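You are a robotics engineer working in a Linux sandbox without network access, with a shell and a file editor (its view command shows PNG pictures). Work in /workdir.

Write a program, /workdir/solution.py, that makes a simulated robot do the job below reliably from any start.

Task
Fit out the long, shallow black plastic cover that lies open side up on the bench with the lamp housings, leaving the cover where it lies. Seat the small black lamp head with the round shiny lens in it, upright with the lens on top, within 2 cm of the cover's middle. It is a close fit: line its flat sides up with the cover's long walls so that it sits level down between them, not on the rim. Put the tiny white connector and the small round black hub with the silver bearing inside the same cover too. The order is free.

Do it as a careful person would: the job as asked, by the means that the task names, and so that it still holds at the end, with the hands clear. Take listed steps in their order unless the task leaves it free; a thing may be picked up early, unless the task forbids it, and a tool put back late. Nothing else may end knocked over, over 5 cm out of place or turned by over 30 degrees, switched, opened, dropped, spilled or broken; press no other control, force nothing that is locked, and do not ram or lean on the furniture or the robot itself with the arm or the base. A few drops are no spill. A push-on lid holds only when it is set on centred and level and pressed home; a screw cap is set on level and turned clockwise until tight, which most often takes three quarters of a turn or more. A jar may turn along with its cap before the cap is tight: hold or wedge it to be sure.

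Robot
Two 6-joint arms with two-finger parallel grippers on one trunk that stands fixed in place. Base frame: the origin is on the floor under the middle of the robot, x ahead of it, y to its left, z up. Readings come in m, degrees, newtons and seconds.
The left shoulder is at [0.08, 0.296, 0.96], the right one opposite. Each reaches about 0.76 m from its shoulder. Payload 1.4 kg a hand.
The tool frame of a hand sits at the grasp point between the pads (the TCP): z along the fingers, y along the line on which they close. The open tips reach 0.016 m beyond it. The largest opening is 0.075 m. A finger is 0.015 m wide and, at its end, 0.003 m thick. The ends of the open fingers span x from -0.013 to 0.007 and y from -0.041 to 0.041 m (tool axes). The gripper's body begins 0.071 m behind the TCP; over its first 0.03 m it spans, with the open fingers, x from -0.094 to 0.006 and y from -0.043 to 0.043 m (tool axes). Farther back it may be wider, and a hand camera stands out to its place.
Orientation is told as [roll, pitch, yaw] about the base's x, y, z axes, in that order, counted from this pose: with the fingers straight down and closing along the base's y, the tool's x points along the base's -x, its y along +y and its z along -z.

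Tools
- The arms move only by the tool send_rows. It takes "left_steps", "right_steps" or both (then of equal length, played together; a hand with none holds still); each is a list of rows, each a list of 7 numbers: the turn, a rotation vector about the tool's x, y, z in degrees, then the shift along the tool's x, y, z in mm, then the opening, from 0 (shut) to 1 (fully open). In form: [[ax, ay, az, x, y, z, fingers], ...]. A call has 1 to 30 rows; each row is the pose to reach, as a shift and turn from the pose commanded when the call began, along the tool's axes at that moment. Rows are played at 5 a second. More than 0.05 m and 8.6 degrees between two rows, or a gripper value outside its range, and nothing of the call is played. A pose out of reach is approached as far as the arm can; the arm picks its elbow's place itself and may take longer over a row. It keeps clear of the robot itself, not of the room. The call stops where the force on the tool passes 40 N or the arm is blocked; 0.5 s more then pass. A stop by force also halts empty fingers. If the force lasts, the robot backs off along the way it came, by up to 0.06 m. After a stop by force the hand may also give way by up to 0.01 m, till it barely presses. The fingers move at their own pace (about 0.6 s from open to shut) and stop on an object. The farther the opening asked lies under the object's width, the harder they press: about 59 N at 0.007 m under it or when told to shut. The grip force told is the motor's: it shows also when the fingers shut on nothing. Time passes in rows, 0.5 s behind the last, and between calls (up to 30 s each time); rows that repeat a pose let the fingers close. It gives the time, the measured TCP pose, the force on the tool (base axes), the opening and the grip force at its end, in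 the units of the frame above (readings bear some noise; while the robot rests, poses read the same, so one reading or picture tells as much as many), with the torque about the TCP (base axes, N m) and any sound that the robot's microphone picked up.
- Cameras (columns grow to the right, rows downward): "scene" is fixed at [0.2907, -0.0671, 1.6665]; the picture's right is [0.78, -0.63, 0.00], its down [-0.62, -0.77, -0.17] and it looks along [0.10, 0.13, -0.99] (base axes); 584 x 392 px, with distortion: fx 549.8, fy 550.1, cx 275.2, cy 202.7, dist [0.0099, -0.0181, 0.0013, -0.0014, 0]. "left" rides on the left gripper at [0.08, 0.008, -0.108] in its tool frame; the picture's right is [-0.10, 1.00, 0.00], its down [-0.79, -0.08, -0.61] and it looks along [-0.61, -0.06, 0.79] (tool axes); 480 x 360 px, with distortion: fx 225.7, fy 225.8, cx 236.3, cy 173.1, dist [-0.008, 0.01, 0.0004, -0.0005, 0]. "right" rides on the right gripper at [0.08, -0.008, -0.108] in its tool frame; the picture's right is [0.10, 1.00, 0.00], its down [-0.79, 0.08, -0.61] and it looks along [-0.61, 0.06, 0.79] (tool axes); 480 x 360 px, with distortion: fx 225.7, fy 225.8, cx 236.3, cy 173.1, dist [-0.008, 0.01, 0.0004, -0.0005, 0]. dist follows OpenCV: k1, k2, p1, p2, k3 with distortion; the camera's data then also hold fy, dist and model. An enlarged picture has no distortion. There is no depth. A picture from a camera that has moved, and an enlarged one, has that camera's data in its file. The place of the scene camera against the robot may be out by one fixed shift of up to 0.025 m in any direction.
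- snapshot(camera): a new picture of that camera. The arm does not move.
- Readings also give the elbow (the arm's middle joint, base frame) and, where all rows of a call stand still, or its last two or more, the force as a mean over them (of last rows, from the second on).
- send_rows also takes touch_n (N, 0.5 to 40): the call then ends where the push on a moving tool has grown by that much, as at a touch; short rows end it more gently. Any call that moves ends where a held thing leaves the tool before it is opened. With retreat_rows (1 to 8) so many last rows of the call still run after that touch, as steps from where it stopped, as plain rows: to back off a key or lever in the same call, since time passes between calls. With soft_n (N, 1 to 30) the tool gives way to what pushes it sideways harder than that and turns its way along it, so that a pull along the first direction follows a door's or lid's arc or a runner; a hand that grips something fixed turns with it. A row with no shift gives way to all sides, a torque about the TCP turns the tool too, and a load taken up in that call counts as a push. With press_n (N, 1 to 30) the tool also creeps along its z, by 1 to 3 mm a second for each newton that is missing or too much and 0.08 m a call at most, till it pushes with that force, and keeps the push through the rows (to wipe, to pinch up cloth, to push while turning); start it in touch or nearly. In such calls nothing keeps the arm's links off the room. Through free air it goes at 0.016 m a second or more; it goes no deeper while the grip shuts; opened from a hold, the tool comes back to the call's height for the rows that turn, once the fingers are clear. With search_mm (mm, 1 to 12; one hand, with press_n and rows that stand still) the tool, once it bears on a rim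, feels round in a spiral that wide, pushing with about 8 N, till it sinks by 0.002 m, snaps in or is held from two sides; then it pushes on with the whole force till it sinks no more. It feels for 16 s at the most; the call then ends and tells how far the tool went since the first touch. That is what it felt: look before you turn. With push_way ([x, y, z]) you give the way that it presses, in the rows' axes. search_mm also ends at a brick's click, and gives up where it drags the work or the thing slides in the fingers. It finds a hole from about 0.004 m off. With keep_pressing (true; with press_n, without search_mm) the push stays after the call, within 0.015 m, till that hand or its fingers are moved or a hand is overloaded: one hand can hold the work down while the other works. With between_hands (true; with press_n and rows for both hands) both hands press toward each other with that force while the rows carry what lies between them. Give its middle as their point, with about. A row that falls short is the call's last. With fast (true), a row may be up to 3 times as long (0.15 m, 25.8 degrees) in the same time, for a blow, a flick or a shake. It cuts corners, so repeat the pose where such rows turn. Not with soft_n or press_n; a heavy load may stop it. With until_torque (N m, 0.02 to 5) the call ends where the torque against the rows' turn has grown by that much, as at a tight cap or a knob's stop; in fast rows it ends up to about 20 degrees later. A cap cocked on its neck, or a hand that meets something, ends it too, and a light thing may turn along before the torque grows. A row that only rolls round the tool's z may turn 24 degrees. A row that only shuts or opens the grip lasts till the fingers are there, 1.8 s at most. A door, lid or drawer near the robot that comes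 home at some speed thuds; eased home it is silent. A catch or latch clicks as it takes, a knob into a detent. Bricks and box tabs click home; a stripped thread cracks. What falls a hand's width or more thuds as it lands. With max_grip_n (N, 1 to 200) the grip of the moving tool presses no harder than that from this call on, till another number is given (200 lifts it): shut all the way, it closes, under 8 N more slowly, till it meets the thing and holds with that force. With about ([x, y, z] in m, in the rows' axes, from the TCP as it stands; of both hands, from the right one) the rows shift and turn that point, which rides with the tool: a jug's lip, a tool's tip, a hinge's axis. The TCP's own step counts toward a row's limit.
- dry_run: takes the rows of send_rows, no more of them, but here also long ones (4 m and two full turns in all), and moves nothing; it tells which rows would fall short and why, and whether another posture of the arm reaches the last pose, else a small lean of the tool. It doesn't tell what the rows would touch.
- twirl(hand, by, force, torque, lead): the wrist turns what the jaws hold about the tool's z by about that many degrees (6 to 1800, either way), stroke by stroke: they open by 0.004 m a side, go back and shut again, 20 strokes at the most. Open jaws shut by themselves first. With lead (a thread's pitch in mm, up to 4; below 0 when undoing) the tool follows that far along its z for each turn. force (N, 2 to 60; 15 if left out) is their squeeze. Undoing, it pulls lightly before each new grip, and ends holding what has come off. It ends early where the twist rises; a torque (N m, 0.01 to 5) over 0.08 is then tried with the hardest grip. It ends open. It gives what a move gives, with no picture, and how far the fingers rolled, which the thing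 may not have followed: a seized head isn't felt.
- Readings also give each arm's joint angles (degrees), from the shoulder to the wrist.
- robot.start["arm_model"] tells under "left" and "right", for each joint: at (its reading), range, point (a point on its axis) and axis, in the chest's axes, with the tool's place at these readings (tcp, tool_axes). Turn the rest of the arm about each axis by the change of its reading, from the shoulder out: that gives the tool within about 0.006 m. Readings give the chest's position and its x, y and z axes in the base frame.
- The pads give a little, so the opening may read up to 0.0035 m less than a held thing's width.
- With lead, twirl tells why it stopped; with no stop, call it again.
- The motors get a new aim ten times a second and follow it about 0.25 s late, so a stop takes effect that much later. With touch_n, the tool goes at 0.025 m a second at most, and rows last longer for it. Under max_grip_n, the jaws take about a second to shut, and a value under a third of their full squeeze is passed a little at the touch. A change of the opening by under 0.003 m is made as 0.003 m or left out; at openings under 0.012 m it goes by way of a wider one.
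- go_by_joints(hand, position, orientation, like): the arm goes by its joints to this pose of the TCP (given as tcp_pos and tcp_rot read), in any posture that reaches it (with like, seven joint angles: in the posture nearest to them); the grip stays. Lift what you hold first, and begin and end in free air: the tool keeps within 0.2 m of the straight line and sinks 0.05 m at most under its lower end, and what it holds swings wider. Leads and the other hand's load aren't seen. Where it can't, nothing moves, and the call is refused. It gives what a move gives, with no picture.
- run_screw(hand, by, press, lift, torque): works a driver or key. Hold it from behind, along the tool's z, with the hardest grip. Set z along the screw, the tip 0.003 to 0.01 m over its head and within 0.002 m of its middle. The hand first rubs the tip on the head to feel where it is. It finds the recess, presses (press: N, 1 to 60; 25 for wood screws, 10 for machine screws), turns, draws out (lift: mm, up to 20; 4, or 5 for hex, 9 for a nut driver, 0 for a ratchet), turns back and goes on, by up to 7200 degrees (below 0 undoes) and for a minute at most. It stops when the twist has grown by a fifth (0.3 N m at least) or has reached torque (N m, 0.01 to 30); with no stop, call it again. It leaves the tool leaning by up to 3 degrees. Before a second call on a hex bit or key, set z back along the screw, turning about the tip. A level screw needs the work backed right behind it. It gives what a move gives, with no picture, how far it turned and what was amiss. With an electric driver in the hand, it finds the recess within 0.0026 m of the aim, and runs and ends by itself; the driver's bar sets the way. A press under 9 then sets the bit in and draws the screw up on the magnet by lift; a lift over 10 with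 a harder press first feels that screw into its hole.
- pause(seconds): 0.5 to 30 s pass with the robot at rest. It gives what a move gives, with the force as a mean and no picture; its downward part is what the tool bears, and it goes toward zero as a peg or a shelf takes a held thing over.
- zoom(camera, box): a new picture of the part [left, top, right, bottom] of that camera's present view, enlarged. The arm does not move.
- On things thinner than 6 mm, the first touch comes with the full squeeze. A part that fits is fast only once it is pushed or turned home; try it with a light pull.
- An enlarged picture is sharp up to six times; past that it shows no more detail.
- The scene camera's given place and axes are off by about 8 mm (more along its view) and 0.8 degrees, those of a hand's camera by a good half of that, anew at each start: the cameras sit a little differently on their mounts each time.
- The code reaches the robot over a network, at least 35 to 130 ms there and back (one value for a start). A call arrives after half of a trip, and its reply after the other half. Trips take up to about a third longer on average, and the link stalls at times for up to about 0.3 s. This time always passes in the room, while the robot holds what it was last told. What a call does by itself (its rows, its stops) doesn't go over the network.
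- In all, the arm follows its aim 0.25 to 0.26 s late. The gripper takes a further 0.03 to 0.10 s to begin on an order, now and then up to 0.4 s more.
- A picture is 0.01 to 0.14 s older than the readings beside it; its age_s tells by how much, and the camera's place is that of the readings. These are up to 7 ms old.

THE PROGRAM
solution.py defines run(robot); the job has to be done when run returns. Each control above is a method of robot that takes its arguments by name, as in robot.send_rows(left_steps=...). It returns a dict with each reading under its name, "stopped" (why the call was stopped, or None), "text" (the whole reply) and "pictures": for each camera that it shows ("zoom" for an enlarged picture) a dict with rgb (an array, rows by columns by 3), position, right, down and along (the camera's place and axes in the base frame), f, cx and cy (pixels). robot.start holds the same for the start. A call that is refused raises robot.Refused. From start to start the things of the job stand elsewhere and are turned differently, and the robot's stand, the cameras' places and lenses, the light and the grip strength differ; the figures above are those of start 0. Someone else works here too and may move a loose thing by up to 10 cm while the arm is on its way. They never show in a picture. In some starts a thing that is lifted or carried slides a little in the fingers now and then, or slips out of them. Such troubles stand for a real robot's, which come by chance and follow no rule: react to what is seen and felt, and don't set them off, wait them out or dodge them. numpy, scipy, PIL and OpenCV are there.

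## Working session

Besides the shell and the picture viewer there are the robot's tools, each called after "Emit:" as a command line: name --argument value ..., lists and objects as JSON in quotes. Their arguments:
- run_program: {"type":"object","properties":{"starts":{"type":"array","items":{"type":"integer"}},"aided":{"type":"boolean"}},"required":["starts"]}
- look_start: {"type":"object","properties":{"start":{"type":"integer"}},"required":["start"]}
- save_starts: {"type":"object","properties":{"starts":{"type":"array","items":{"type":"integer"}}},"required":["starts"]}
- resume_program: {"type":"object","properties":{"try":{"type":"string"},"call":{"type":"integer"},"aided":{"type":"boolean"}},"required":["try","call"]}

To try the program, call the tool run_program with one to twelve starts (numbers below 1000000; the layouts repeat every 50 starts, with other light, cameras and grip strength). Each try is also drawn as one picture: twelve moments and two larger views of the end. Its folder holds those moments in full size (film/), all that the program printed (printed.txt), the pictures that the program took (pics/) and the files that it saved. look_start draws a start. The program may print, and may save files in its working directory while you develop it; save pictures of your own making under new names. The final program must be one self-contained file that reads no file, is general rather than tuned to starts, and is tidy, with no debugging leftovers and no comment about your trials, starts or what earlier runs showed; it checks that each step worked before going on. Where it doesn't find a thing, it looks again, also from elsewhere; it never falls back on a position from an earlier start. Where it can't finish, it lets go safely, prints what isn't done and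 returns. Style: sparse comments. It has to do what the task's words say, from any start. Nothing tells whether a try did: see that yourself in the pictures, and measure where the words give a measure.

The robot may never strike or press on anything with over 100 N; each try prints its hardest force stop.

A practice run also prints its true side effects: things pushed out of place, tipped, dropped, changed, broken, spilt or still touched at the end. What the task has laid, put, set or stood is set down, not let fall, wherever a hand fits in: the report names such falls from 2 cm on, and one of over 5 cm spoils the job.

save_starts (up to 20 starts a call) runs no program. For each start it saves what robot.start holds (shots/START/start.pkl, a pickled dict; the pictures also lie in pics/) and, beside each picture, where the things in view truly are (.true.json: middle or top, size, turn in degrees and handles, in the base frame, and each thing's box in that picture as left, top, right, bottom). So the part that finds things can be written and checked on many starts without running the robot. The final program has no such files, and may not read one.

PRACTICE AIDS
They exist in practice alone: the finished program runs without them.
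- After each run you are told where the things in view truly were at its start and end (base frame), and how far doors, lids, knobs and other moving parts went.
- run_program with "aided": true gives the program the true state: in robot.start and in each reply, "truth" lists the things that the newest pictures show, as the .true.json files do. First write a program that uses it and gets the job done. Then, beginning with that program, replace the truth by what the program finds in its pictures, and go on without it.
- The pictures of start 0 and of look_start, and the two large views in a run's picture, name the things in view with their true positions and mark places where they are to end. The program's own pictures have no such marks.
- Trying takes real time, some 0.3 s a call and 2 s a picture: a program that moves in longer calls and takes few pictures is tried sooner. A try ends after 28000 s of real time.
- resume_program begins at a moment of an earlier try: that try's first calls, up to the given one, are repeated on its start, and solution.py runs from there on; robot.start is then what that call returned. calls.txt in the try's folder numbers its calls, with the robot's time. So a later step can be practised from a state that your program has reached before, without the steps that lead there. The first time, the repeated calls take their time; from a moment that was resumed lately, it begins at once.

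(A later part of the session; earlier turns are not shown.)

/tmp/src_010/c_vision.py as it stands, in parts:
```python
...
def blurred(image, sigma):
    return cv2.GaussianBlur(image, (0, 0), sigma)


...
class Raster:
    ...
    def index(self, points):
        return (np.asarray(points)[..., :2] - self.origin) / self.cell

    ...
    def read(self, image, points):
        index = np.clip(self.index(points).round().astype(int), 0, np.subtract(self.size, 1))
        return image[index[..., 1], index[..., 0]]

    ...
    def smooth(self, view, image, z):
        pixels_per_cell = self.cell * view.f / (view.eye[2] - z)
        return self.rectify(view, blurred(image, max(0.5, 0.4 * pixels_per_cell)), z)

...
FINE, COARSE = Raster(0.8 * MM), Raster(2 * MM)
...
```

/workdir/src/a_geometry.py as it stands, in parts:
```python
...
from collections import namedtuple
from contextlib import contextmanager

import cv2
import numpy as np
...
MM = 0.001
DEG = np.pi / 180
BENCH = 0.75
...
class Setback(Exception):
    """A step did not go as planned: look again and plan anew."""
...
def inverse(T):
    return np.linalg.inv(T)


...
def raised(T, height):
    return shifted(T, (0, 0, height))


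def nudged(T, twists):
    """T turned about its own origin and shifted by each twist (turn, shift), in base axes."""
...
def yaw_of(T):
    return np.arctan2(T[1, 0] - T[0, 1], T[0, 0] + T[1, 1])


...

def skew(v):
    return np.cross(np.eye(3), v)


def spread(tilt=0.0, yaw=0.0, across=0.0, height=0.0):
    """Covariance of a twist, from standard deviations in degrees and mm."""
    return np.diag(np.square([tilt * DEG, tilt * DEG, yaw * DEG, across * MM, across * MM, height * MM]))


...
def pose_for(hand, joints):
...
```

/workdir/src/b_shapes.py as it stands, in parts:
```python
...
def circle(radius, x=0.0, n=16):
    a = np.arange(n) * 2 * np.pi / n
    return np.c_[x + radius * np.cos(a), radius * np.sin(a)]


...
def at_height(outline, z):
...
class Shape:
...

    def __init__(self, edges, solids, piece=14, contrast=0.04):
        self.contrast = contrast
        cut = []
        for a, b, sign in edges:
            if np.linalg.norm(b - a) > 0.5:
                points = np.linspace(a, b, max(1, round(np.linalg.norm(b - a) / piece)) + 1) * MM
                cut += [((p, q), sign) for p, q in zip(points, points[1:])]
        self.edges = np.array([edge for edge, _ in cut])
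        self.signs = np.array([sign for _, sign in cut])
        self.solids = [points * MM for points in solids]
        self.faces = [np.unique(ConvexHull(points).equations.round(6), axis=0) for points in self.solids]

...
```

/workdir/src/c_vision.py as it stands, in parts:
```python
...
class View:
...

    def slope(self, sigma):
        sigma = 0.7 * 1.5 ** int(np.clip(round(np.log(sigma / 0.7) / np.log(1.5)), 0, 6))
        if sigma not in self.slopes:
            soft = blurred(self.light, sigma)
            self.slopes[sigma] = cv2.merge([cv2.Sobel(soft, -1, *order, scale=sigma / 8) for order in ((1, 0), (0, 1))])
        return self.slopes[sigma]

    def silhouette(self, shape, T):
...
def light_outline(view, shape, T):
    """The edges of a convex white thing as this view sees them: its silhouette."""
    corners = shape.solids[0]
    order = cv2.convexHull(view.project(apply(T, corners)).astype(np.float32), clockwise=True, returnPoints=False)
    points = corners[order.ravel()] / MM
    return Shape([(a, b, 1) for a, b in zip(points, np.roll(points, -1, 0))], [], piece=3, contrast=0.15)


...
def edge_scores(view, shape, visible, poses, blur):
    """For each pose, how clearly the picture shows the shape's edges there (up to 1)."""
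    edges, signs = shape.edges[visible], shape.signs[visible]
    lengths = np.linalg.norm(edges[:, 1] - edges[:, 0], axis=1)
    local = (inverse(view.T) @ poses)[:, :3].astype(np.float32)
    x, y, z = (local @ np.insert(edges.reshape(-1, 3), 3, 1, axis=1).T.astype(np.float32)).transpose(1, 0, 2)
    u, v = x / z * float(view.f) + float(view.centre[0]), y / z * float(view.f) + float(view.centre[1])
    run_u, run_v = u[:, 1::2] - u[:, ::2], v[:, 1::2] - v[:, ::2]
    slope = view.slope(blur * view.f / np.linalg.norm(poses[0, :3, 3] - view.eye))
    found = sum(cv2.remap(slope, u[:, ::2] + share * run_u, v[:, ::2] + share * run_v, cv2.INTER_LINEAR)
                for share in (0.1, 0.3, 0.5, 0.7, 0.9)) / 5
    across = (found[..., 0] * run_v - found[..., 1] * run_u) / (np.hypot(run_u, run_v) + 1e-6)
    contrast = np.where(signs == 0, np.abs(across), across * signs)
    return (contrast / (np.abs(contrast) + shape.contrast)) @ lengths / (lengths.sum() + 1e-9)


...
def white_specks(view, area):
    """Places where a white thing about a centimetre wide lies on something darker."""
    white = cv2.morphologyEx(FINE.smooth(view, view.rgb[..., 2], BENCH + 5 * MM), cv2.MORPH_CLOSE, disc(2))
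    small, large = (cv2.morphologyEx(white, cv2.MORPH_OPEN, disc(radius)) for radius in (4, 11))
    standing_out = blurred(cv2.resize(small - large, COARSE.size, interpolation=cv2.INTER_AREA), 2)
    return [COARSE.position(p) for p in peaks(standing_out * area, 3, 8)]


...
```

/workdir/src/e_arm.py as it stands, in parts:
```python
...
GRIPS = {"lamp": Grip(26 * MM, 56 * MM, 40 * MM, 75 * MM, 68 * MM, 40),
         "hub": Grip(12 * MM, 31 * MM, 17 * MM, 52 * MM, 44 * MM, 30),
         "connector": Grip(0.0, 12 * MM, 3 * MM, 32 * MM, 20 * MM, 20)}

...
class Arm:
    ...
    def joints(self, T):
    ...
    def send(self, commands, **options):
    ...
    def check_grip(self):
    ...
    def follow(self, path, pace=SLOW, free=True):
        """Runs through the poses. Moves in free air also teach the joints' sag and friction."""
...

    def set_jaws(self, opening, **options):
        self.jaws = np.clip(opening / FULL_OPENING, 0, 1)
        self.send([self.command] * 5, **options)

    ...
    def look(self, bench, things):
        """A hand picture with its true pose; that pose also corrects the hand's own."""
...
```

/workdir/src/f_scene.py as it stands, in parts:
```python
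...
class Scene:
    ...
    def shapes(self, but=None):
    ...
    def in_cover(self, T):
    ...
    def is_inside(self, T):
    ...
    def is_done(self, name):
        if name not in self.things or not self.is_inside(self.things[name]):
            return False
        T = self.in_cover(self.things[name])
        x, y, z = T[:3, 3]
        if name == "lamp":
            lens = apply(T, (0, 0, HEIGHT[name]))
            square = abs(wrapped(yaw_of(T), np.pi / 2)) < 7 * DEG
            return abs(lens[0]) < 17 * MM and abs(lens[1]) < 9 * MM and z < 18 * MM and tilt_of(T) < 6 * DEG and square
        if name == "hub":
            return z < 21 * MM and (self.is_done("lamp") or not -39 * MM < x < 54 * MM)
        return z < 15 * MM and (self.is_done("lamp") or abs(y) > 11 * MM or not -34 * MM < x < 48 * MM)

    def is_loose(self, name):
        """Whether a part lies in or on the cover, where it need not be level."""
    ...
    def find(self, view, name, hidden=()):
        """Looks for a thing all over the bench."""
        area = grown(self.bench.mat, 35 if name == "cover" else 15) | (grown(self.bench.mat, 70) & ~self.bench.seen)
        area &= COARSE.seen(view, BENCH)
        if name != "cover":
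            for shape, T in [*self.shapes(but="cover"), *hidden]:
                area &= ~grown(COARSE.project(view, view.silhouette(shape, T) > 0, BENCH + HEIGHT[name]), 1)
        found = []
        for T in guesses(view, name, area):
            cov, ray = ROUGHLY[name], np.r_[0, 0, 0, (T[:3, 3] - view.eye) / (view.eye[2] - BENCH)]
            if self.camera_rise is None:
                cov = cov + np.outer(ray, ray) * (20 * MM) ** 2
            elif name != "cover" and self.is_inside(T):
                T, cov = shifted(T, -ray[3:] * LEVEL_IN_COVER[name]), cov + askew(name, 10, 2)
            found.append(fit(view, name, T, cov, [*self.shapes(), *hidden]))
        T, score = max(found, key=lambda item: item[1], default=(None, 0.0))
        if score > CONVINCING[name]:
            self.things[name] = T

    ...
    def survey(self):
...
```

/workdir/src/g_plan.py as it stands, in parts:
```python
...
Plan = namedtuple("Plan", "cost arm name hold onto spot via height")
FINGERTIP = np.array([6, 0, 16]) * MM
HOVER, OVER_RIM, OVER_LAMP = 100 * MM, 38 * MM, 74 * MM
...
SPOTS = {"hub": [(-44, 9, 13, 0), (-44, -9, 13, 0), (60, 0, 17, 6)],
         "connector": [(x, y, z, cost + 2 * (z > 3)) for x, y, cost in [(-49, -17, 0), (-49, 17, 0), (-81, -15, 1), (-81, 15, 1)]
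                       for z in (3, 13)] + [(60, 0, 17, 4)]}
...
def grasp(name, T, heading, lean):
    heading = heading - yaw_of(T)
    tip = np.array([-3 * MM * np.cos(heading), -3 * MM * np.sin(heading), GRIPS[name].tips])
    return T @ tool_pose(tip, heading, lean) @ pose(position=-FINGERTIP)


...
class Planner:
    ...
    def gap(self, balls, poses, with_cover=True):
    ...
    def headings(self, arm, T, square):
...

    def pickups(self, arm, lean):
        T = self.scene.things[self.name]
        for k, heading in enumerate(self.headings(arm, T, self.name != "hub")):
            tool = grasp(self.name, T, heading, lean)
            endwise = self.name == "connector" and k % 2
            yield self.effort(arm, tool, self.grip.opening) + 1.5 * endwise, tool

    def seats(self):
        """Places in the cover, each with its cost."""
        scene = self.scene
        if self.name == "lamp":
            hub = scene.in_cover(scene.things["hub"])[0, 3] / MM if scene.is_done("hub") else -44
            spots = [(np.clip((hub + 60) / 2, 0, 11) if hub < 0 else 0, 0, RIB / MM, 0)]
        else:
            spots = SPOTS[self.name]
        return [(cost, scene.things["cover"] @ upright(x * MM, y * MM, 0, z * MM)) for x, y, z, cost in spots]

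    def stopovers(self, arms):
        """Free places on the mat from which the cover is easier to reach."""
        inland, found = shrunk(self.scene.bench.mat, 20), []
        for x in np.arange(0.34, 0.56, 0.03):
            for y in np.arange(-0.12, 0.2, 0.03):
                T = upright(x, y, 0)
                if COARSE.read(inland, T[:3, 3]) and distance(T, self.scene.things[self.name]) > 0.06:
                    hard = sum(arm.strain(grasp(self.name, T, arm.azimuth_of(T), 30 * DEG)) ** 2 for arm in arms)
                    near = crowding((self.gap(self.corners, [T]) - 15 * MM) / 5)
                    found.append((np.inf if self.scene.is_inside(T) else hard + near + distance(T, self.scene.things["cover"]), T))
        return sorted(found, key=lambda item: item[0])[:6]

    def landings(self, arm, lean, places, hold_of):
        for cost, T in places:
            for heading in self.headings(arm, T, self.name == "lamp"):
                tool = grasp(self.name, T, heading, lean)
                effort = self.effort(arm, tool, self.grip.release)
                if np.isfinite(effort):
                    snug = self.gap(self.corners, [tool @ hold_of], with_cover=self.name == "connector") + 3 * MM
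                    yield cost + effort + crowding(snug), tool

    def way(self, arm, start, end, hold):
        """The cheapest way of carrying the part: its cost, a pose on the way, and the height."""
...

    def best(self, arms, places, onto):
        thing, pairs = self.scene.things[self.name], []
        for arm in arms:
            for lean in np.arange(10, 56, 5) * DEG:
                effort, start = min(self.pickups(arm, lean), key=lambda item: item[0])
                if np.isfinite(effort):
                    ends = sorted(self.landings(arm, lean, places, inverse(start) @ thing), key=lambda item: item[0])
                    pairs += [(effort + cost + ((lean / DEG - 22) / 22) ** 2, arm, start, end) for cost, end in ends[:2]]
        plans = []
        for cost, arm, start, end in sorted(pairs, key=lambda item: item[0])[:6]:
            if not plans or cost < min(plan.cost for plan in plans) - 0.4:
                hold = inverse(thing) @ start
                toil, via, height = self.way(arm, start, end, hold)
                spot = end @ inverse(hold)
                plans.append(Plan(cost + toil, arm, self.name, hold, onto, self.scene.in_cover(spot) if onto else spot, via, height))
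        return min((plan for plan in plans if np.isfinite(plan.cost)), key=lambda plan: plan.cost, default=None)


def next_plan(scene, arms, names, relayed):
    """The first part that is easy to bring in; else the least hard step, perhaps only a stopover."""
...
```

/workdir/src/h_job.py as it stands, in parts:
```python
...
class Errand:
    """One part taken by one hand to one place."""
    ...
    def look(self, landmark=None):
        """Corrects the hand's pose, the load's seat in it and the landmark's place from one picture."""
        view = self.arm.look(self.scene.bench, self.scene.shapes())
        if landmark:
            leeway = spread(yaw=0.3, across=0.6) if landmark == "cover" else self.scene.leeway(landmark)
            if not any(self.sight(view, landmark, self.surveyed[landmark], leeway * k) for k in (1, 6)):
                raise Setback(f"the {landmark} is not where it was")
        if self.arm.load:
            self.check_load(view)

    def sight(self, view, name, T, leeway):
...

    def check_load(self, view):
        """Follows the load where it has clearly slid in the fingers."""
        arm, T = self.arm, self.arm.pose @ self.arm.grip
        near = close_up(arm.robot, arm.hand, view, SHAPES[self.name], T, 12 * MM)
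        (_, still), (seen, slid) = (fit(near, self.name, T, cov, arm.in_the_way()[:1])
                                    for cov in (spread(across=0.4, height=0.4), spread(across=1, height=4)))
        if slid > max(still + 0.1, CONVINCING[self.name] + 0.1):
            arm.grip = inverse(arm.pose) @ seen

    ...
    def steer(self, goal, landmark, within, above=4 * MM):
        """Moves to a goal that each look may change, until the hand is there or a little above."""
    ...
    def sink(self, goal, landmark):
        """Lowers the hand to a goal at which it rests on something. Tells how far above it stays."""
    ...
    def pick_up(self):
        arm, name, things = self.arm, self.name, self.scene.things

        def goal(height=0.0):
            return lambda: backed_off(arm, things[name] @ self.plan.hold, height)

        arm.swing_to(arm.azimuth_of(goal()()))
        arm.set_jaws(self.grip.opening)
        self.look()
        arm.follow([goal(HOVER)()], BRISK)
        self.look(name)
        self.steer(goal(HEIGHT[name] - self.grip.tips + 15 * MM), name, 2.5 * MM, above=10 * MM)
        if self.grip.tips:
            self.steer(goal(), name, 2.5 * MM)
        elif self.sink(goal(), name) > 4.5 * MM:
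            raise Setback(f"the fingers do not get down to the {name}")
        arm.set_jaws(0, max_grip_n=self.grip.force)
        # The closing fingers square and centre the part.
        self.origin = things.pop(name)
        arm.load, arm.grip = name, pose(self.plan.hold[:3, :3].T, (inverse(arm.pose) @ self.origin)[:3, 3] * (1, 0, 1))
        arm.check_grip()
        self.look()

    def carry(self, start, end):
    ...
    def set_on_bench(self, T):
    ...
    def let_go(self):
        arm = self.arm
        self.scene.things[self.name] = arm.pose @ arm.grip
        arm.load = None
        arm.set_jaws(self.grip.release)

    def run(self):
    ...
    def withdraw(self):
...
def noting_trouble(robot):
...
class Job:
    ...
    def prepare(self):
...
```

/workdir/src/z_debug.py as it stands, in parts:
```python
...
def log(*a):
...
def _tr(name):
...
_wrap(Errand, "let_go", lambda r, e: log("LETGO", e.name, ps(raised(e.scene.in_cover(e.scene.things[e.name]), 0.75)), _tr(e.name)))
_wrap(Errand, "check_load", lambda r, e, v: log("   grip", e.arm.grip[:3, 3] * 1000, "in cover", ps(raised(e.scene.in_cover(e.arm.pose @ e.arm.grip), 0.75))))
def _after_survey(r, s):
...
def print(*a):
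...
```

```bash
cd /workdir; python - <<'E'
def sub(path, old, new):
    s=open(path).read(); assert s.count(old)==1,(path,old,s.count(old)); open(path,'w').write(s.replace(old,new))
# whiteness
sub('src/a_geometry.py','from contextlib import contextmanager\n','from contextlib import contextmanager\nfrom functools import cached_property\n')
sub('src/b_shapes.py','''piece=14, contrast=0.04):
        self.contrast = contrast
''','''piece=14, white=False):
        self.white = white
''')
sub('src/c_vision.py','''    def slope(self, sigma):
        sigma = 0.7 * 1.5 ** int(np.clip(round(np.log(sigma / 0.7) / np.log(1.5)), 0, 6))
        if sigma not in self.slopes:
            soft = blurred(self.light, sigma)
            self.slopes[sigma] = cv2.merge([cv2.Sobel(soft, -1, *order, scale=sigma / 8) for order in ((1, 0), (0, 1))])
        return self.slopes[sigma]
''','''    @cached_property
    def whiteness(self):
        """Like the light, but less for what is yellowish, such as the bench's wood."""
        red, _, blue = cv2.split(np.log(self.rgb + 8))
        return blue - 2.5 * np.maximum(red - blue, 0)

    def slope(self, sigma, white):
        sigma = 0.7 * 1.5 ** int(np.clip(round(np.log(sigma / 0.7) / np.log(1.5)), 0, 6))
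        if (sigma, white) not in self.slopes:
            soft = blurred(self.whiteness if white else self.light, sigma)
            parts = [cv2.Sobel(soft, -1, *order, scale=sigma / 8) for order in ((1, 0), (0, 1))]
            self.slopes[sigma, white] = cv2.merge(parts)
        return self.slopes[sigma, white]
''')
sub('src/c_vision.py','piece=3, contrast=0.15)','piece=3, white=True)')
sub('src/c_vision.py','view.eye))\n    found','view.eye), shape.white)\n    found')
sub('src/c_vision.py','(np.abs(contrast) + shape.contrast))','(np.abs(contrast) + (0.15 if shape.white else 0.04)))')
sub('src/c_vision.py','FINE.smooth(view, view.rgb[..., 2], BENCH + 5 * MM)','FINE.smooth(view, np.exp(view.whiteness), BENCH + 5 * MM)')
# arm
sub('src/e_arm.py','''    def set_jaws(''','''    def relax(self):
        """Stops pressing on whatever the hand touches, without moving."""
        self.way = np.zeros(6)
        self.send([pose_for(self.hand, self.joints(self.read) + self.sag)] * 2)

    def set_jaws(''')
sub('src/e_arm.py','20 * MM, 20)}','20 * MM, 10)}')
# planner
sub('src/g_plan.py','''    heading = heading - yaw_of(T)
    tip = np.array([-3 * MM * np.cos(heading), -3 * MM * np.sin(heading), GRIPS[name].tips])
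''','''    heading, behind = heading - yaw_of(T), (6 * np.cos(lean) - 3.5 * np.sin(lean)) * MM
    tip = np.array([-behind * np.cos(heading), -behind * np.sin(heading), GRIPS[name].tips])
''')
s=open('src/g_plan.py').read()
a=s.index('    def pickups(self'); b=s.index('    def seats(self')
s=s[:a]+'''    def sloping(self, T):
        """Where the connector lies at the mat's edge, it slopes down onto the bench's lower border."""
        around = at_height(circle(14), 0) * MM
        on_mat = COARSE.read(self.scene.bench.mat, T[:3, 3] + around)
        if self.name != "connector" or on_mat.mean() > 0.65 or self.scene.is_loose(self.name):
            return T
        axis = np.cross(on_mat @ around, (0, 0, 1))
        return nudged(T, np.r_[8 * DEG * axis / (np.linalg.norm(axis) + MM), 0, 0, -1.5 * MM])

    def pickup(self, arm, lean):
        """The best grasp with that lean, and its cost."""
        T, options = self.sloping(self.scene.things[self.name]), []
        for k, heading in enumerate(self.headings(arm, T, self.name != "hub")):
            tool = grasp(self.name, T, heading, lean)
            cost = self.effort(arm, tool, self.grip.opening)
            if self.name == "connector":
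                cost += 1.5 * (k % 2) + (lean / (25 * DEG)) ** 2
            options.append((cost, tool))
        return min(options, key=first)

'''+s[b:]
a=s.index('    def best(self'); b=s.index('        plans = []\n        for cost, arm, start, end')
s=s[:a]+'''    def best(self, arms, places, onto):
        thing, pairs = self.scene.things[self.name], []
        for arm in arms:
            pickups = [self.pickup(arm, lean) for lean in LEANS]
            for lean, pickup in zip(LEANS, pickups):
                # Only the connector need not stay level on its way.
                effort, start = min(pickups, key=first) if self.name == "connector" else pickup
                if np.isfinite(effort):
                    ends = sorted(self.landings(arm, lean, places, inverse(start) @ thing), key=first)
                    pairs += [(effort + cost + ((lean / DEG - 22) / 22) ** 2, arm, start, end) for cost, end in ends[:2]]
'''+s[b:]
s=s.replace('key=lambda item: item[0]','key=first')
s=s.replace('''FINGERTIP = ''','''LEANS = np.arange(5, 56, 5) * DEG
FINGERTIP = ''',1)
s=s.replace('''                    snug = self.gap(self.corners, [tool @ hold_of], with_cover=self.name == "connector") + 3 * MM
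''','''                    snug = self.gap(self.corners, [tool @ hold_of], with_cover=self.name == "connector") + 3 * MM
''')
s=s.replace('''            spots = SPOTS[self.name]
''','''            spots = SPOTS[self.name]
        if self.name == "hub" and scene.is_done("connector"):
            # The hub is not to lie on the connector.
            beneath = scene.in_cover(scene.things["connector"])[:2, 3] / MM
            spots = [(x, y, z, cost + 4 * (np.hypot(*beneath - (x, y)) < 20)) for x, y, z, cost in spots]
''')
open('src/g_plan.py','w').write(s)
s=open('src/f_scene.py').read()
s=s.replace('''key=lambda item: item[1], default''','''key=lambda item: item[1], default''')
s=s.replace('''        if name == "hub":
            return z < 21 * MM and (self.is_done("lamp") or not -39 * MM < x < 54 * MM)
        return z < 15 * MM and (self.is_done("lamp") or abs(y) > 11 * MM or not -34 * MM < x < 48 * MM)''',
'''        # Until the lamp head is in, the others have to leave room for it.
        lamp_is_in = "lamp" in self.things and self.is_inside(self.things["lamp"])
        if name == "hub":
            return z < 21 * MM and (lamp_is_in or not -38 * MM < x < 54 * MM)
        return z < 15 * MM and (lamp_is_in or abs(y) > 11 * MM or not -34 * MM < x < 48 * MM)''')
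open('src/f_scene.py','w').write(s)
sub('src/a_geometry.py','''def skew(v):''','''def first(pair):
    return pair[0]


def skew(v):''')
sub('src/h_job.py','''        if self.grip.tips:
            self.steer(goal(), name, 2.5 * MM)
        elif self.sink(goal(), name) > 4.5 * MM:
            raise Setback(f"the fingers do not get down to the {name}")
''','''        if self.grip.tips:
            self.steer(goal(), name, 2 * MM)
        else:
            self.steer(goal(5 * MM), name, 1.2 * MM, above=3 * MM)
            if self.sink(goal(), name) > 4.5 * MM:
                raise Setback(f"the fingers do not get down to the {name}")
''')
sub('src/h_job.py','''        arm.check_grip()
        self.look()
''','''        arm.check_grip()
        self.check_load(arm.look(self.scene.bench, self.scene.shapes()), spread(across=2.5, height=0.5), gain=0.04)
''')
sub('src/h_job.py','''            self.check_load(view)
''','''            self.check_load(view, spread(across=1, height=4), gain=0.12)
''')
sub('src/h_job.py','def check_load(self, view):','def check_load(self, view, sliding, gain):')
sub('src/h_job.py','for cov in (spread(across=0.4, height=0.4), spread(across=1, height=4)))\n        if slid > max(still + 0.1,','for cov in (spread(across=0.4, height=0.4), sliding))\n        if slid > max(still + gain,')
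sub('src/h_job.py','''        arm.load = None
        arm.set_jaws(self.grip.release)''','''        arm.load = None
        arm.relax()
        arm.set_jaws(self.grip.release)''')
sub('src/z_debug.py','lambda r, e, v: log("   grip"','lambda r, e, *a, **k: log("   grip"')
E
cat > /tmp/exp.py <<'E'

def _run(robot):
    job = Job(robot); job.prepare()
    for k in range(3):
        if "connector" not in job.scene.things: break
        plan = next_plan(job.scene, job.arms, ["connector"], {"connector"})
        e = Errand(job.scene, plan)
        with noting_trouble(robot):
            e.pick_up()
            e.arm.follow([raised(e.arm.pose, 0.03)]); e.look()
            print("HELD", e.arm.opening, _tr("connector"))
            e.set_on_bench(e.origin); e.let_go()
        e.withdraw(); job.scene.survey()
E
./build.sh; cat /tmp/exp.py >> solution.py; cd dev; python t3.py 0 3 10 11 13 16 31 32 39
```

```text
1541 solution.py
 0 | con r 0.6 L5 s0.0/0.0 RELAY | con r 5.4 L20 s0.0/1.1 [-49 -20   7] | hub r 2.5 L50 s0.1/0.0 [-44   9  13] | lam l 1.7 L45 s0.0/0.1 [ 8  0 13] t10
 3 | con r 1.5 L5 s0.0/0.1 [-49  19   5] | hub l 1.2 L35 s0.0/0.1 [-44  -9  13] | lam r 0.7 L20 s0.0/0.0 [ 8  0 13] t6
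10 | con r 1.3 L5 s0.0/0.0 [-49  16   4] | hub r 2.3 L45 s0.0/0.0 [-44  -9  13] | lam l 2.0 L45 s0.0/0.4 [ 8  0 13] t4
11 | con r 2.3 L5 s0.0/0.0 [-49  16   6] | hub r 1.3 L35 s0.0/0.0 [-44  -9  13] | lam r 0.9 L25 s0.0/0.3 [ 8  0 13] t5
13 | con r 2.2 L35 s0.1/0.0 RELAY | hub l 0.4 L25 s0.0/0.0 RELAY | hub r 1.7 L45 s0.0/0.0 [-44  -9  13] | con r 7.4 L10 s0.4/0.2 [60  0 17] | lam r 1.7 L40 s0.0/0.0 [ 8  0 13] t15
16 | con l 4.5 L22 s0.1/0.3 [-49  19   7] | hub l 1.6 L40 s0.0/0.2 [-44  -9  13] | lam r 2.1 L45 s0.0/0.3 [ 8  0 13] t3
31 | con l 3.7 L40 s0.0/0.0 RELAY | hub l 0.5 L20 s0.0/0.0 RELAY | hub r 4.6 L50 s0.1/1.0 [-44   9  13] | con l 7.6 L10 s0.4/0.0 [59  1 18] | lam l 2.5 L50 s0.0/0.4 [ 8  0 13] t12
32 | con r 0.6 L10 s0.2/0.0 RELAY | con r 5.4 L15 s0.0/0.2 [-47  19  17] | hub l 1.0 L25 s0.0/0.0 RELAY | hub r 1.9 L40 s0.0/0.0 [-44  -9  13] | lam r 3.7 L55 s0.0/0.0 [ 8  0 13] t14
39 | con r 4.3 L30 s0.0/0.0 [-49 -17   4] | hub l 1.2 L30 s0.0/0.2 [-44   9  13] | lam l 0.7 L25 s0.0/0.0 [ 8  0 13] t5
```

Emit:
run_program --starts '[3,10,11,16,39]' --aided true

```text
start 3: the program ran to its end; ended at 152 s after 128 calls; force stops 0; side effects: none; picture: runs/012_start3/film.png
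truly, at the start (base frame, m): lamp head middle [0.354, 0.021, 0.778], turned -138.0 degrees; black yoke cover middle [0.518, -0.105, 0.761], turned -105.0 degrees; dropped connector middle [0.366, -0.102, 0.752], turned 163.0 degrees; red-dot spindle hub middle [0.468, 0.168, 0.761], turned 171.0 degrees; insulating tape middle [0.347, 0.148, 0.759], turned 45.0 degrees; red-dot hub bearing middle [0.468, 0.168, 0.775], slid to 0.0 (shut 0.0, open 0.007); black lamp housing middle [0.678, 0.131, 0.845], turned 31.0 degrees
truly, at the end (base frame, m): lamp head middle [0.354, 0.021, 0.778], turned -138.0 degrees; black yoke cover middle [0.518, -0.105, 0.761], turned -105.0 degrees; dropped connector middle [0.393, -0.13, 0.754], turned -173.0 degrees; red-dot spindle hub middle [0.468, 0.168, 0.761], turned 171.0 degrees
truly, parts that move: red-dot hub bearing slides from 0 (shut) to 7 (open) mm: 0 at the start, 0 to 0 on the way, 0 at the end
75 the connector is not where it was
112 HELD 0.0054 | true [ 394. -123.] yaw -173.0 tilt 84 z [29. 44.]
144 the connector is not where it was

start 10: the program ran to its end; ended at 191 s after 179 calls; force stops 0; side effects: none; picture: runs/012_start10/film.png
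truly, at the start (base frame, m): lamp head middle [0.451, 0.075, 0.778], turned -25.0 degrees; black yoke cover middle [0.535, -0.064, 0.761], turned 98.0 degrees; dropped connector middle [0.338, -0.07, 0.752], turned -131.0 degrees; red-dot spindle hub middle [0.479, 0.168, 0.761], turned 166.0 degrees; insulating tape middle [0.347, 0.148, 0.759], turned 45.0 degrees; red-dot hub bearing middle [0.479, 0.168, 0.775], slid to 0.0 (shut 0.0, open 0.007); black lamp housing middle [0.678, 0.131, 0.845], turned 31.0 degrees
truly, at the end (base frame, m): lamp head middle [0.451, 0.075, 0.778], turned -25.0 degrees; black yoke cover middle [0.535, -0.064, 0.761], turned 98.0 degrees; dropped connector middle [0.332, -0.071, 0.752], turned -128.0 degrees; red-dot spindle hub middle [0.479, 0.168, 0.761], turned 166.0 degrees; black lamp housing middle [0.595, 0.529, 0.845], turned 55.0 degrees; insulating tape middle [0.347, 0.148, 0.759], turned 45.0 degrees
truly, parts that move: red-dot hub bearing slides from 0 (shut) to 7 (open) mm: 0 at the start, 0 to 0 on the way, 0 at the end
83 HELD 0.0107 | true [340. -70.] yaw -131.0 tilt 14 z [26. 37.]
127 HELD 0.011 | true [336. -68.] yaw -131.0 tilt 13 z [29. 39.]
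174 HELD 0.011 | true [330. -71.] yaw -130.0 tilt 11 z [27. 36.]

start 11: the program ran to its end; ended at 89 s after 70 calls; force stops 0; side effects: dropped connector on the floor; picture: runs/012_start11/film.png
truly, at the start (base frame, m): lamp head middle [0.431, 0.083, 0.778], turned 56.0 degrees; black yoke cover middle [0.513, -0.084, 0.761], turned 136.0 degrees; dropped connector middle [0.347, -0.09, 0.75], turned 26.0 degrees; red-dot spindle hub middle [0.503, 0.056, 0.761], turned 37.0 degrees; red-dot hub bearing middle [0.503, 0.056, 0.775], slid to 0.0 (shut 0.0, open 0.007); black lamp housing middle [0.595, 0.529, 0.845], turned 55.0 degrees; insulating tape middle [0.347, 0.148, 0.759], turned 45.0 degrees
truly, at the end (base frame, m): lamp head middle [0.431, 0.083, 0.778], turned 56.0 degrees; black yoke cover middle [0.513, -0.084, 0.761], turned 136.0 degrees; dropped connector middle [0.461, -0.445, 0.003], turned 54.0 degrees; red-dot spindle hub middle [0.503, 0.056, 0.761], turned 37.0 degrees
truly, parts that move: red-dot hub bearing slides from 0 (shut) to 7 (open) mm: 0 at the start, 0 to 0 on the way, 0 at the end
80 the connector is not in the hand

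start 16: the program ran to its end; ended at 184 s after 168 calls; force stops 0; side effects: none; picture: runs/012_start16/film.png
truly, at the start (base frame, m): lamp head middle [0.464, 0.103, 0.778], turned 118.0 degrees; black yoke cover middle [0.588, -0.045, 0.761], turned -105.0 degrees; dropped connector middle [0.393, -0.058, 0.752], turned 12.0 degrees; red-dot spindle hub middle [0.561, 0.147, 0.761], turned -59.0 degrees; insulating tape middle [0.382, 0.184, 0.759], turned 45.0 degrees; red-dot hub bearing middle [0.561, 0.147, 0.775], slid to 0.0 (shut 0.0, open 0.007); black lamp housing middle [0.713, 0.167, 0.845], turned 31.0 degrees
truly, at the end (base frame, m): lamp head middle [0.464, 0.103, 0.778], turned 118.0 degrees; black yoke cover middle [0.588, -0.045, 0.761], turned -105.0 degrees; dropped connector middle [0.387, -0.057, 0.75], turned -6.0 degrees; red-dot spindle hub middle [0.561, 0.147, 0.761], turned -59.0 degrees; black lamp housing middle [0.63, 0.564, 0.845], turned 55.0 degrees; insulating tape middle [0.382, 0.184, 0.759], turned 45.0 degrees
truly, parts that move: red-dot hub bearing slides from 0 (shut) to 7 (open) mm: 0 at the start, 0 to 0 on the way, 0 at the end
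78 the fingers do not get down to the connector
116 HELD 0.0116 | true [385. -52.] yaw -4.0 tilt 11 z [26. 35.]
165 HELD 0.0109 | true [386. -52.] yaw -6.0 tilt 10 z [23. 32.]

start 39: the program ran to its end; ended at 179 s after 167 calls; force stops 0; side effects: none; picture: runs/012_start39/film.png
truly, at the start (base frame, m): lamp head middle [0.387, -0.031, 0.778], turned -175.0 degrees; black yoke cover middle [0.512, 0.021, 0.761], turned 110.0 degrees; dropped connector middle [0.328, -0.061, 0.752], turned 175.0 degrees; red-dot spindle hub middle [0.525, 0.237, 0.761], turned 17.0 degrees; insulating tape middle [0.347, 0.148, 0.759], turned 45.0 degrees; red-dot hub bearing middle [0.525, 0.237, 0.775], slid to 0.0 (shut 0.0, open 0.007); black lamp housing middle [0.678, 0.131, 0.845], turned 31.0 degrees; black lamp housing middle [0.595, 0.529, 0.845], turned 55.0 degrees
truly, at the end (base frame, m): lamp head middle [0.387, -0.031, 0.778], turned -175.0 degrees; black yoke cover middle [0.512, 0.021, 0.761], turned 110.0 degrees; dropped connector middle [0.377, -0.112, 0.75], turned 132.0 degrees; red-dot spindle hub middle [0.525, 0.237, 0.761], turned 17.0 degrees
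truly, parts that move: red-dot hub bearing slides from 0 (shut) to 7 (open) mm: 0 at the start, 0 to 0 on the way, 0 at the end
81 HELD 0.0112 | true [331. -54.] yaw 174.0 tilt 5 z [31. 38.]
114 the connector is not where it was
167 HELD 0.0073 | true [ 377. -112.] yaw 132.0 tilt 0 z [-3.  3.]
169 the connector is not in the hand
```

```bash
cd /workdir; ls; ls runs | tail -20; cat build.sh; wc -l src/*; cat /tmp/exp.py
```

```text
__pycache__
build.sh
dev
kin.py
mont.py
pics
runs
shots
solution.py
src
start0
v
006_start11
006_start8
007_start8
008_start18
008_start8
009_start3
009_start8
010_start1
010_start18
010_start3
010_start8
011_start1
011_start18
011_start3
011_start8
012_start10
012_start11
012_start16
012_start3
012_start39
#!/bin/bash
cd /workdir
if [ "$1" = final ]; then cat src/[a-y]_*.py > solution.py; else cat src/[a-z]_*.py > solution.py; fi
python -m py_compile solution.py && wc -l solution.py
  168 src/a_geometry.py
   98 src/b_shapes.py
  304 src/c_vision.py
  144 src/d_bench.py
  166 src/e_arm.py
  114 src/f_scene.py
  189 src/g_plan.py
  261 src/h_job.py
   97 src/z_debug.py
 1541 total

def _run(robot):
    job = Job(robot); job.prepare()
    for k in range(3):
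        if "connector" not in job.scene.things: break
        plan = next_plan(job.scene, job.arms, ["connector"], {"connector"})
        e = Errand(job.scene, plan)
        with noting_trouble(robot):
            e.pick_up()
            e.arm.follow([raised(e.arm.pose, 0.03)]); e.look()
            print("HELD", e.arm.opening, _tr("connector"))
            e.set_on_bench(e.origin); e.let_go()
        e.withdraw(); job.scene.survey()
```

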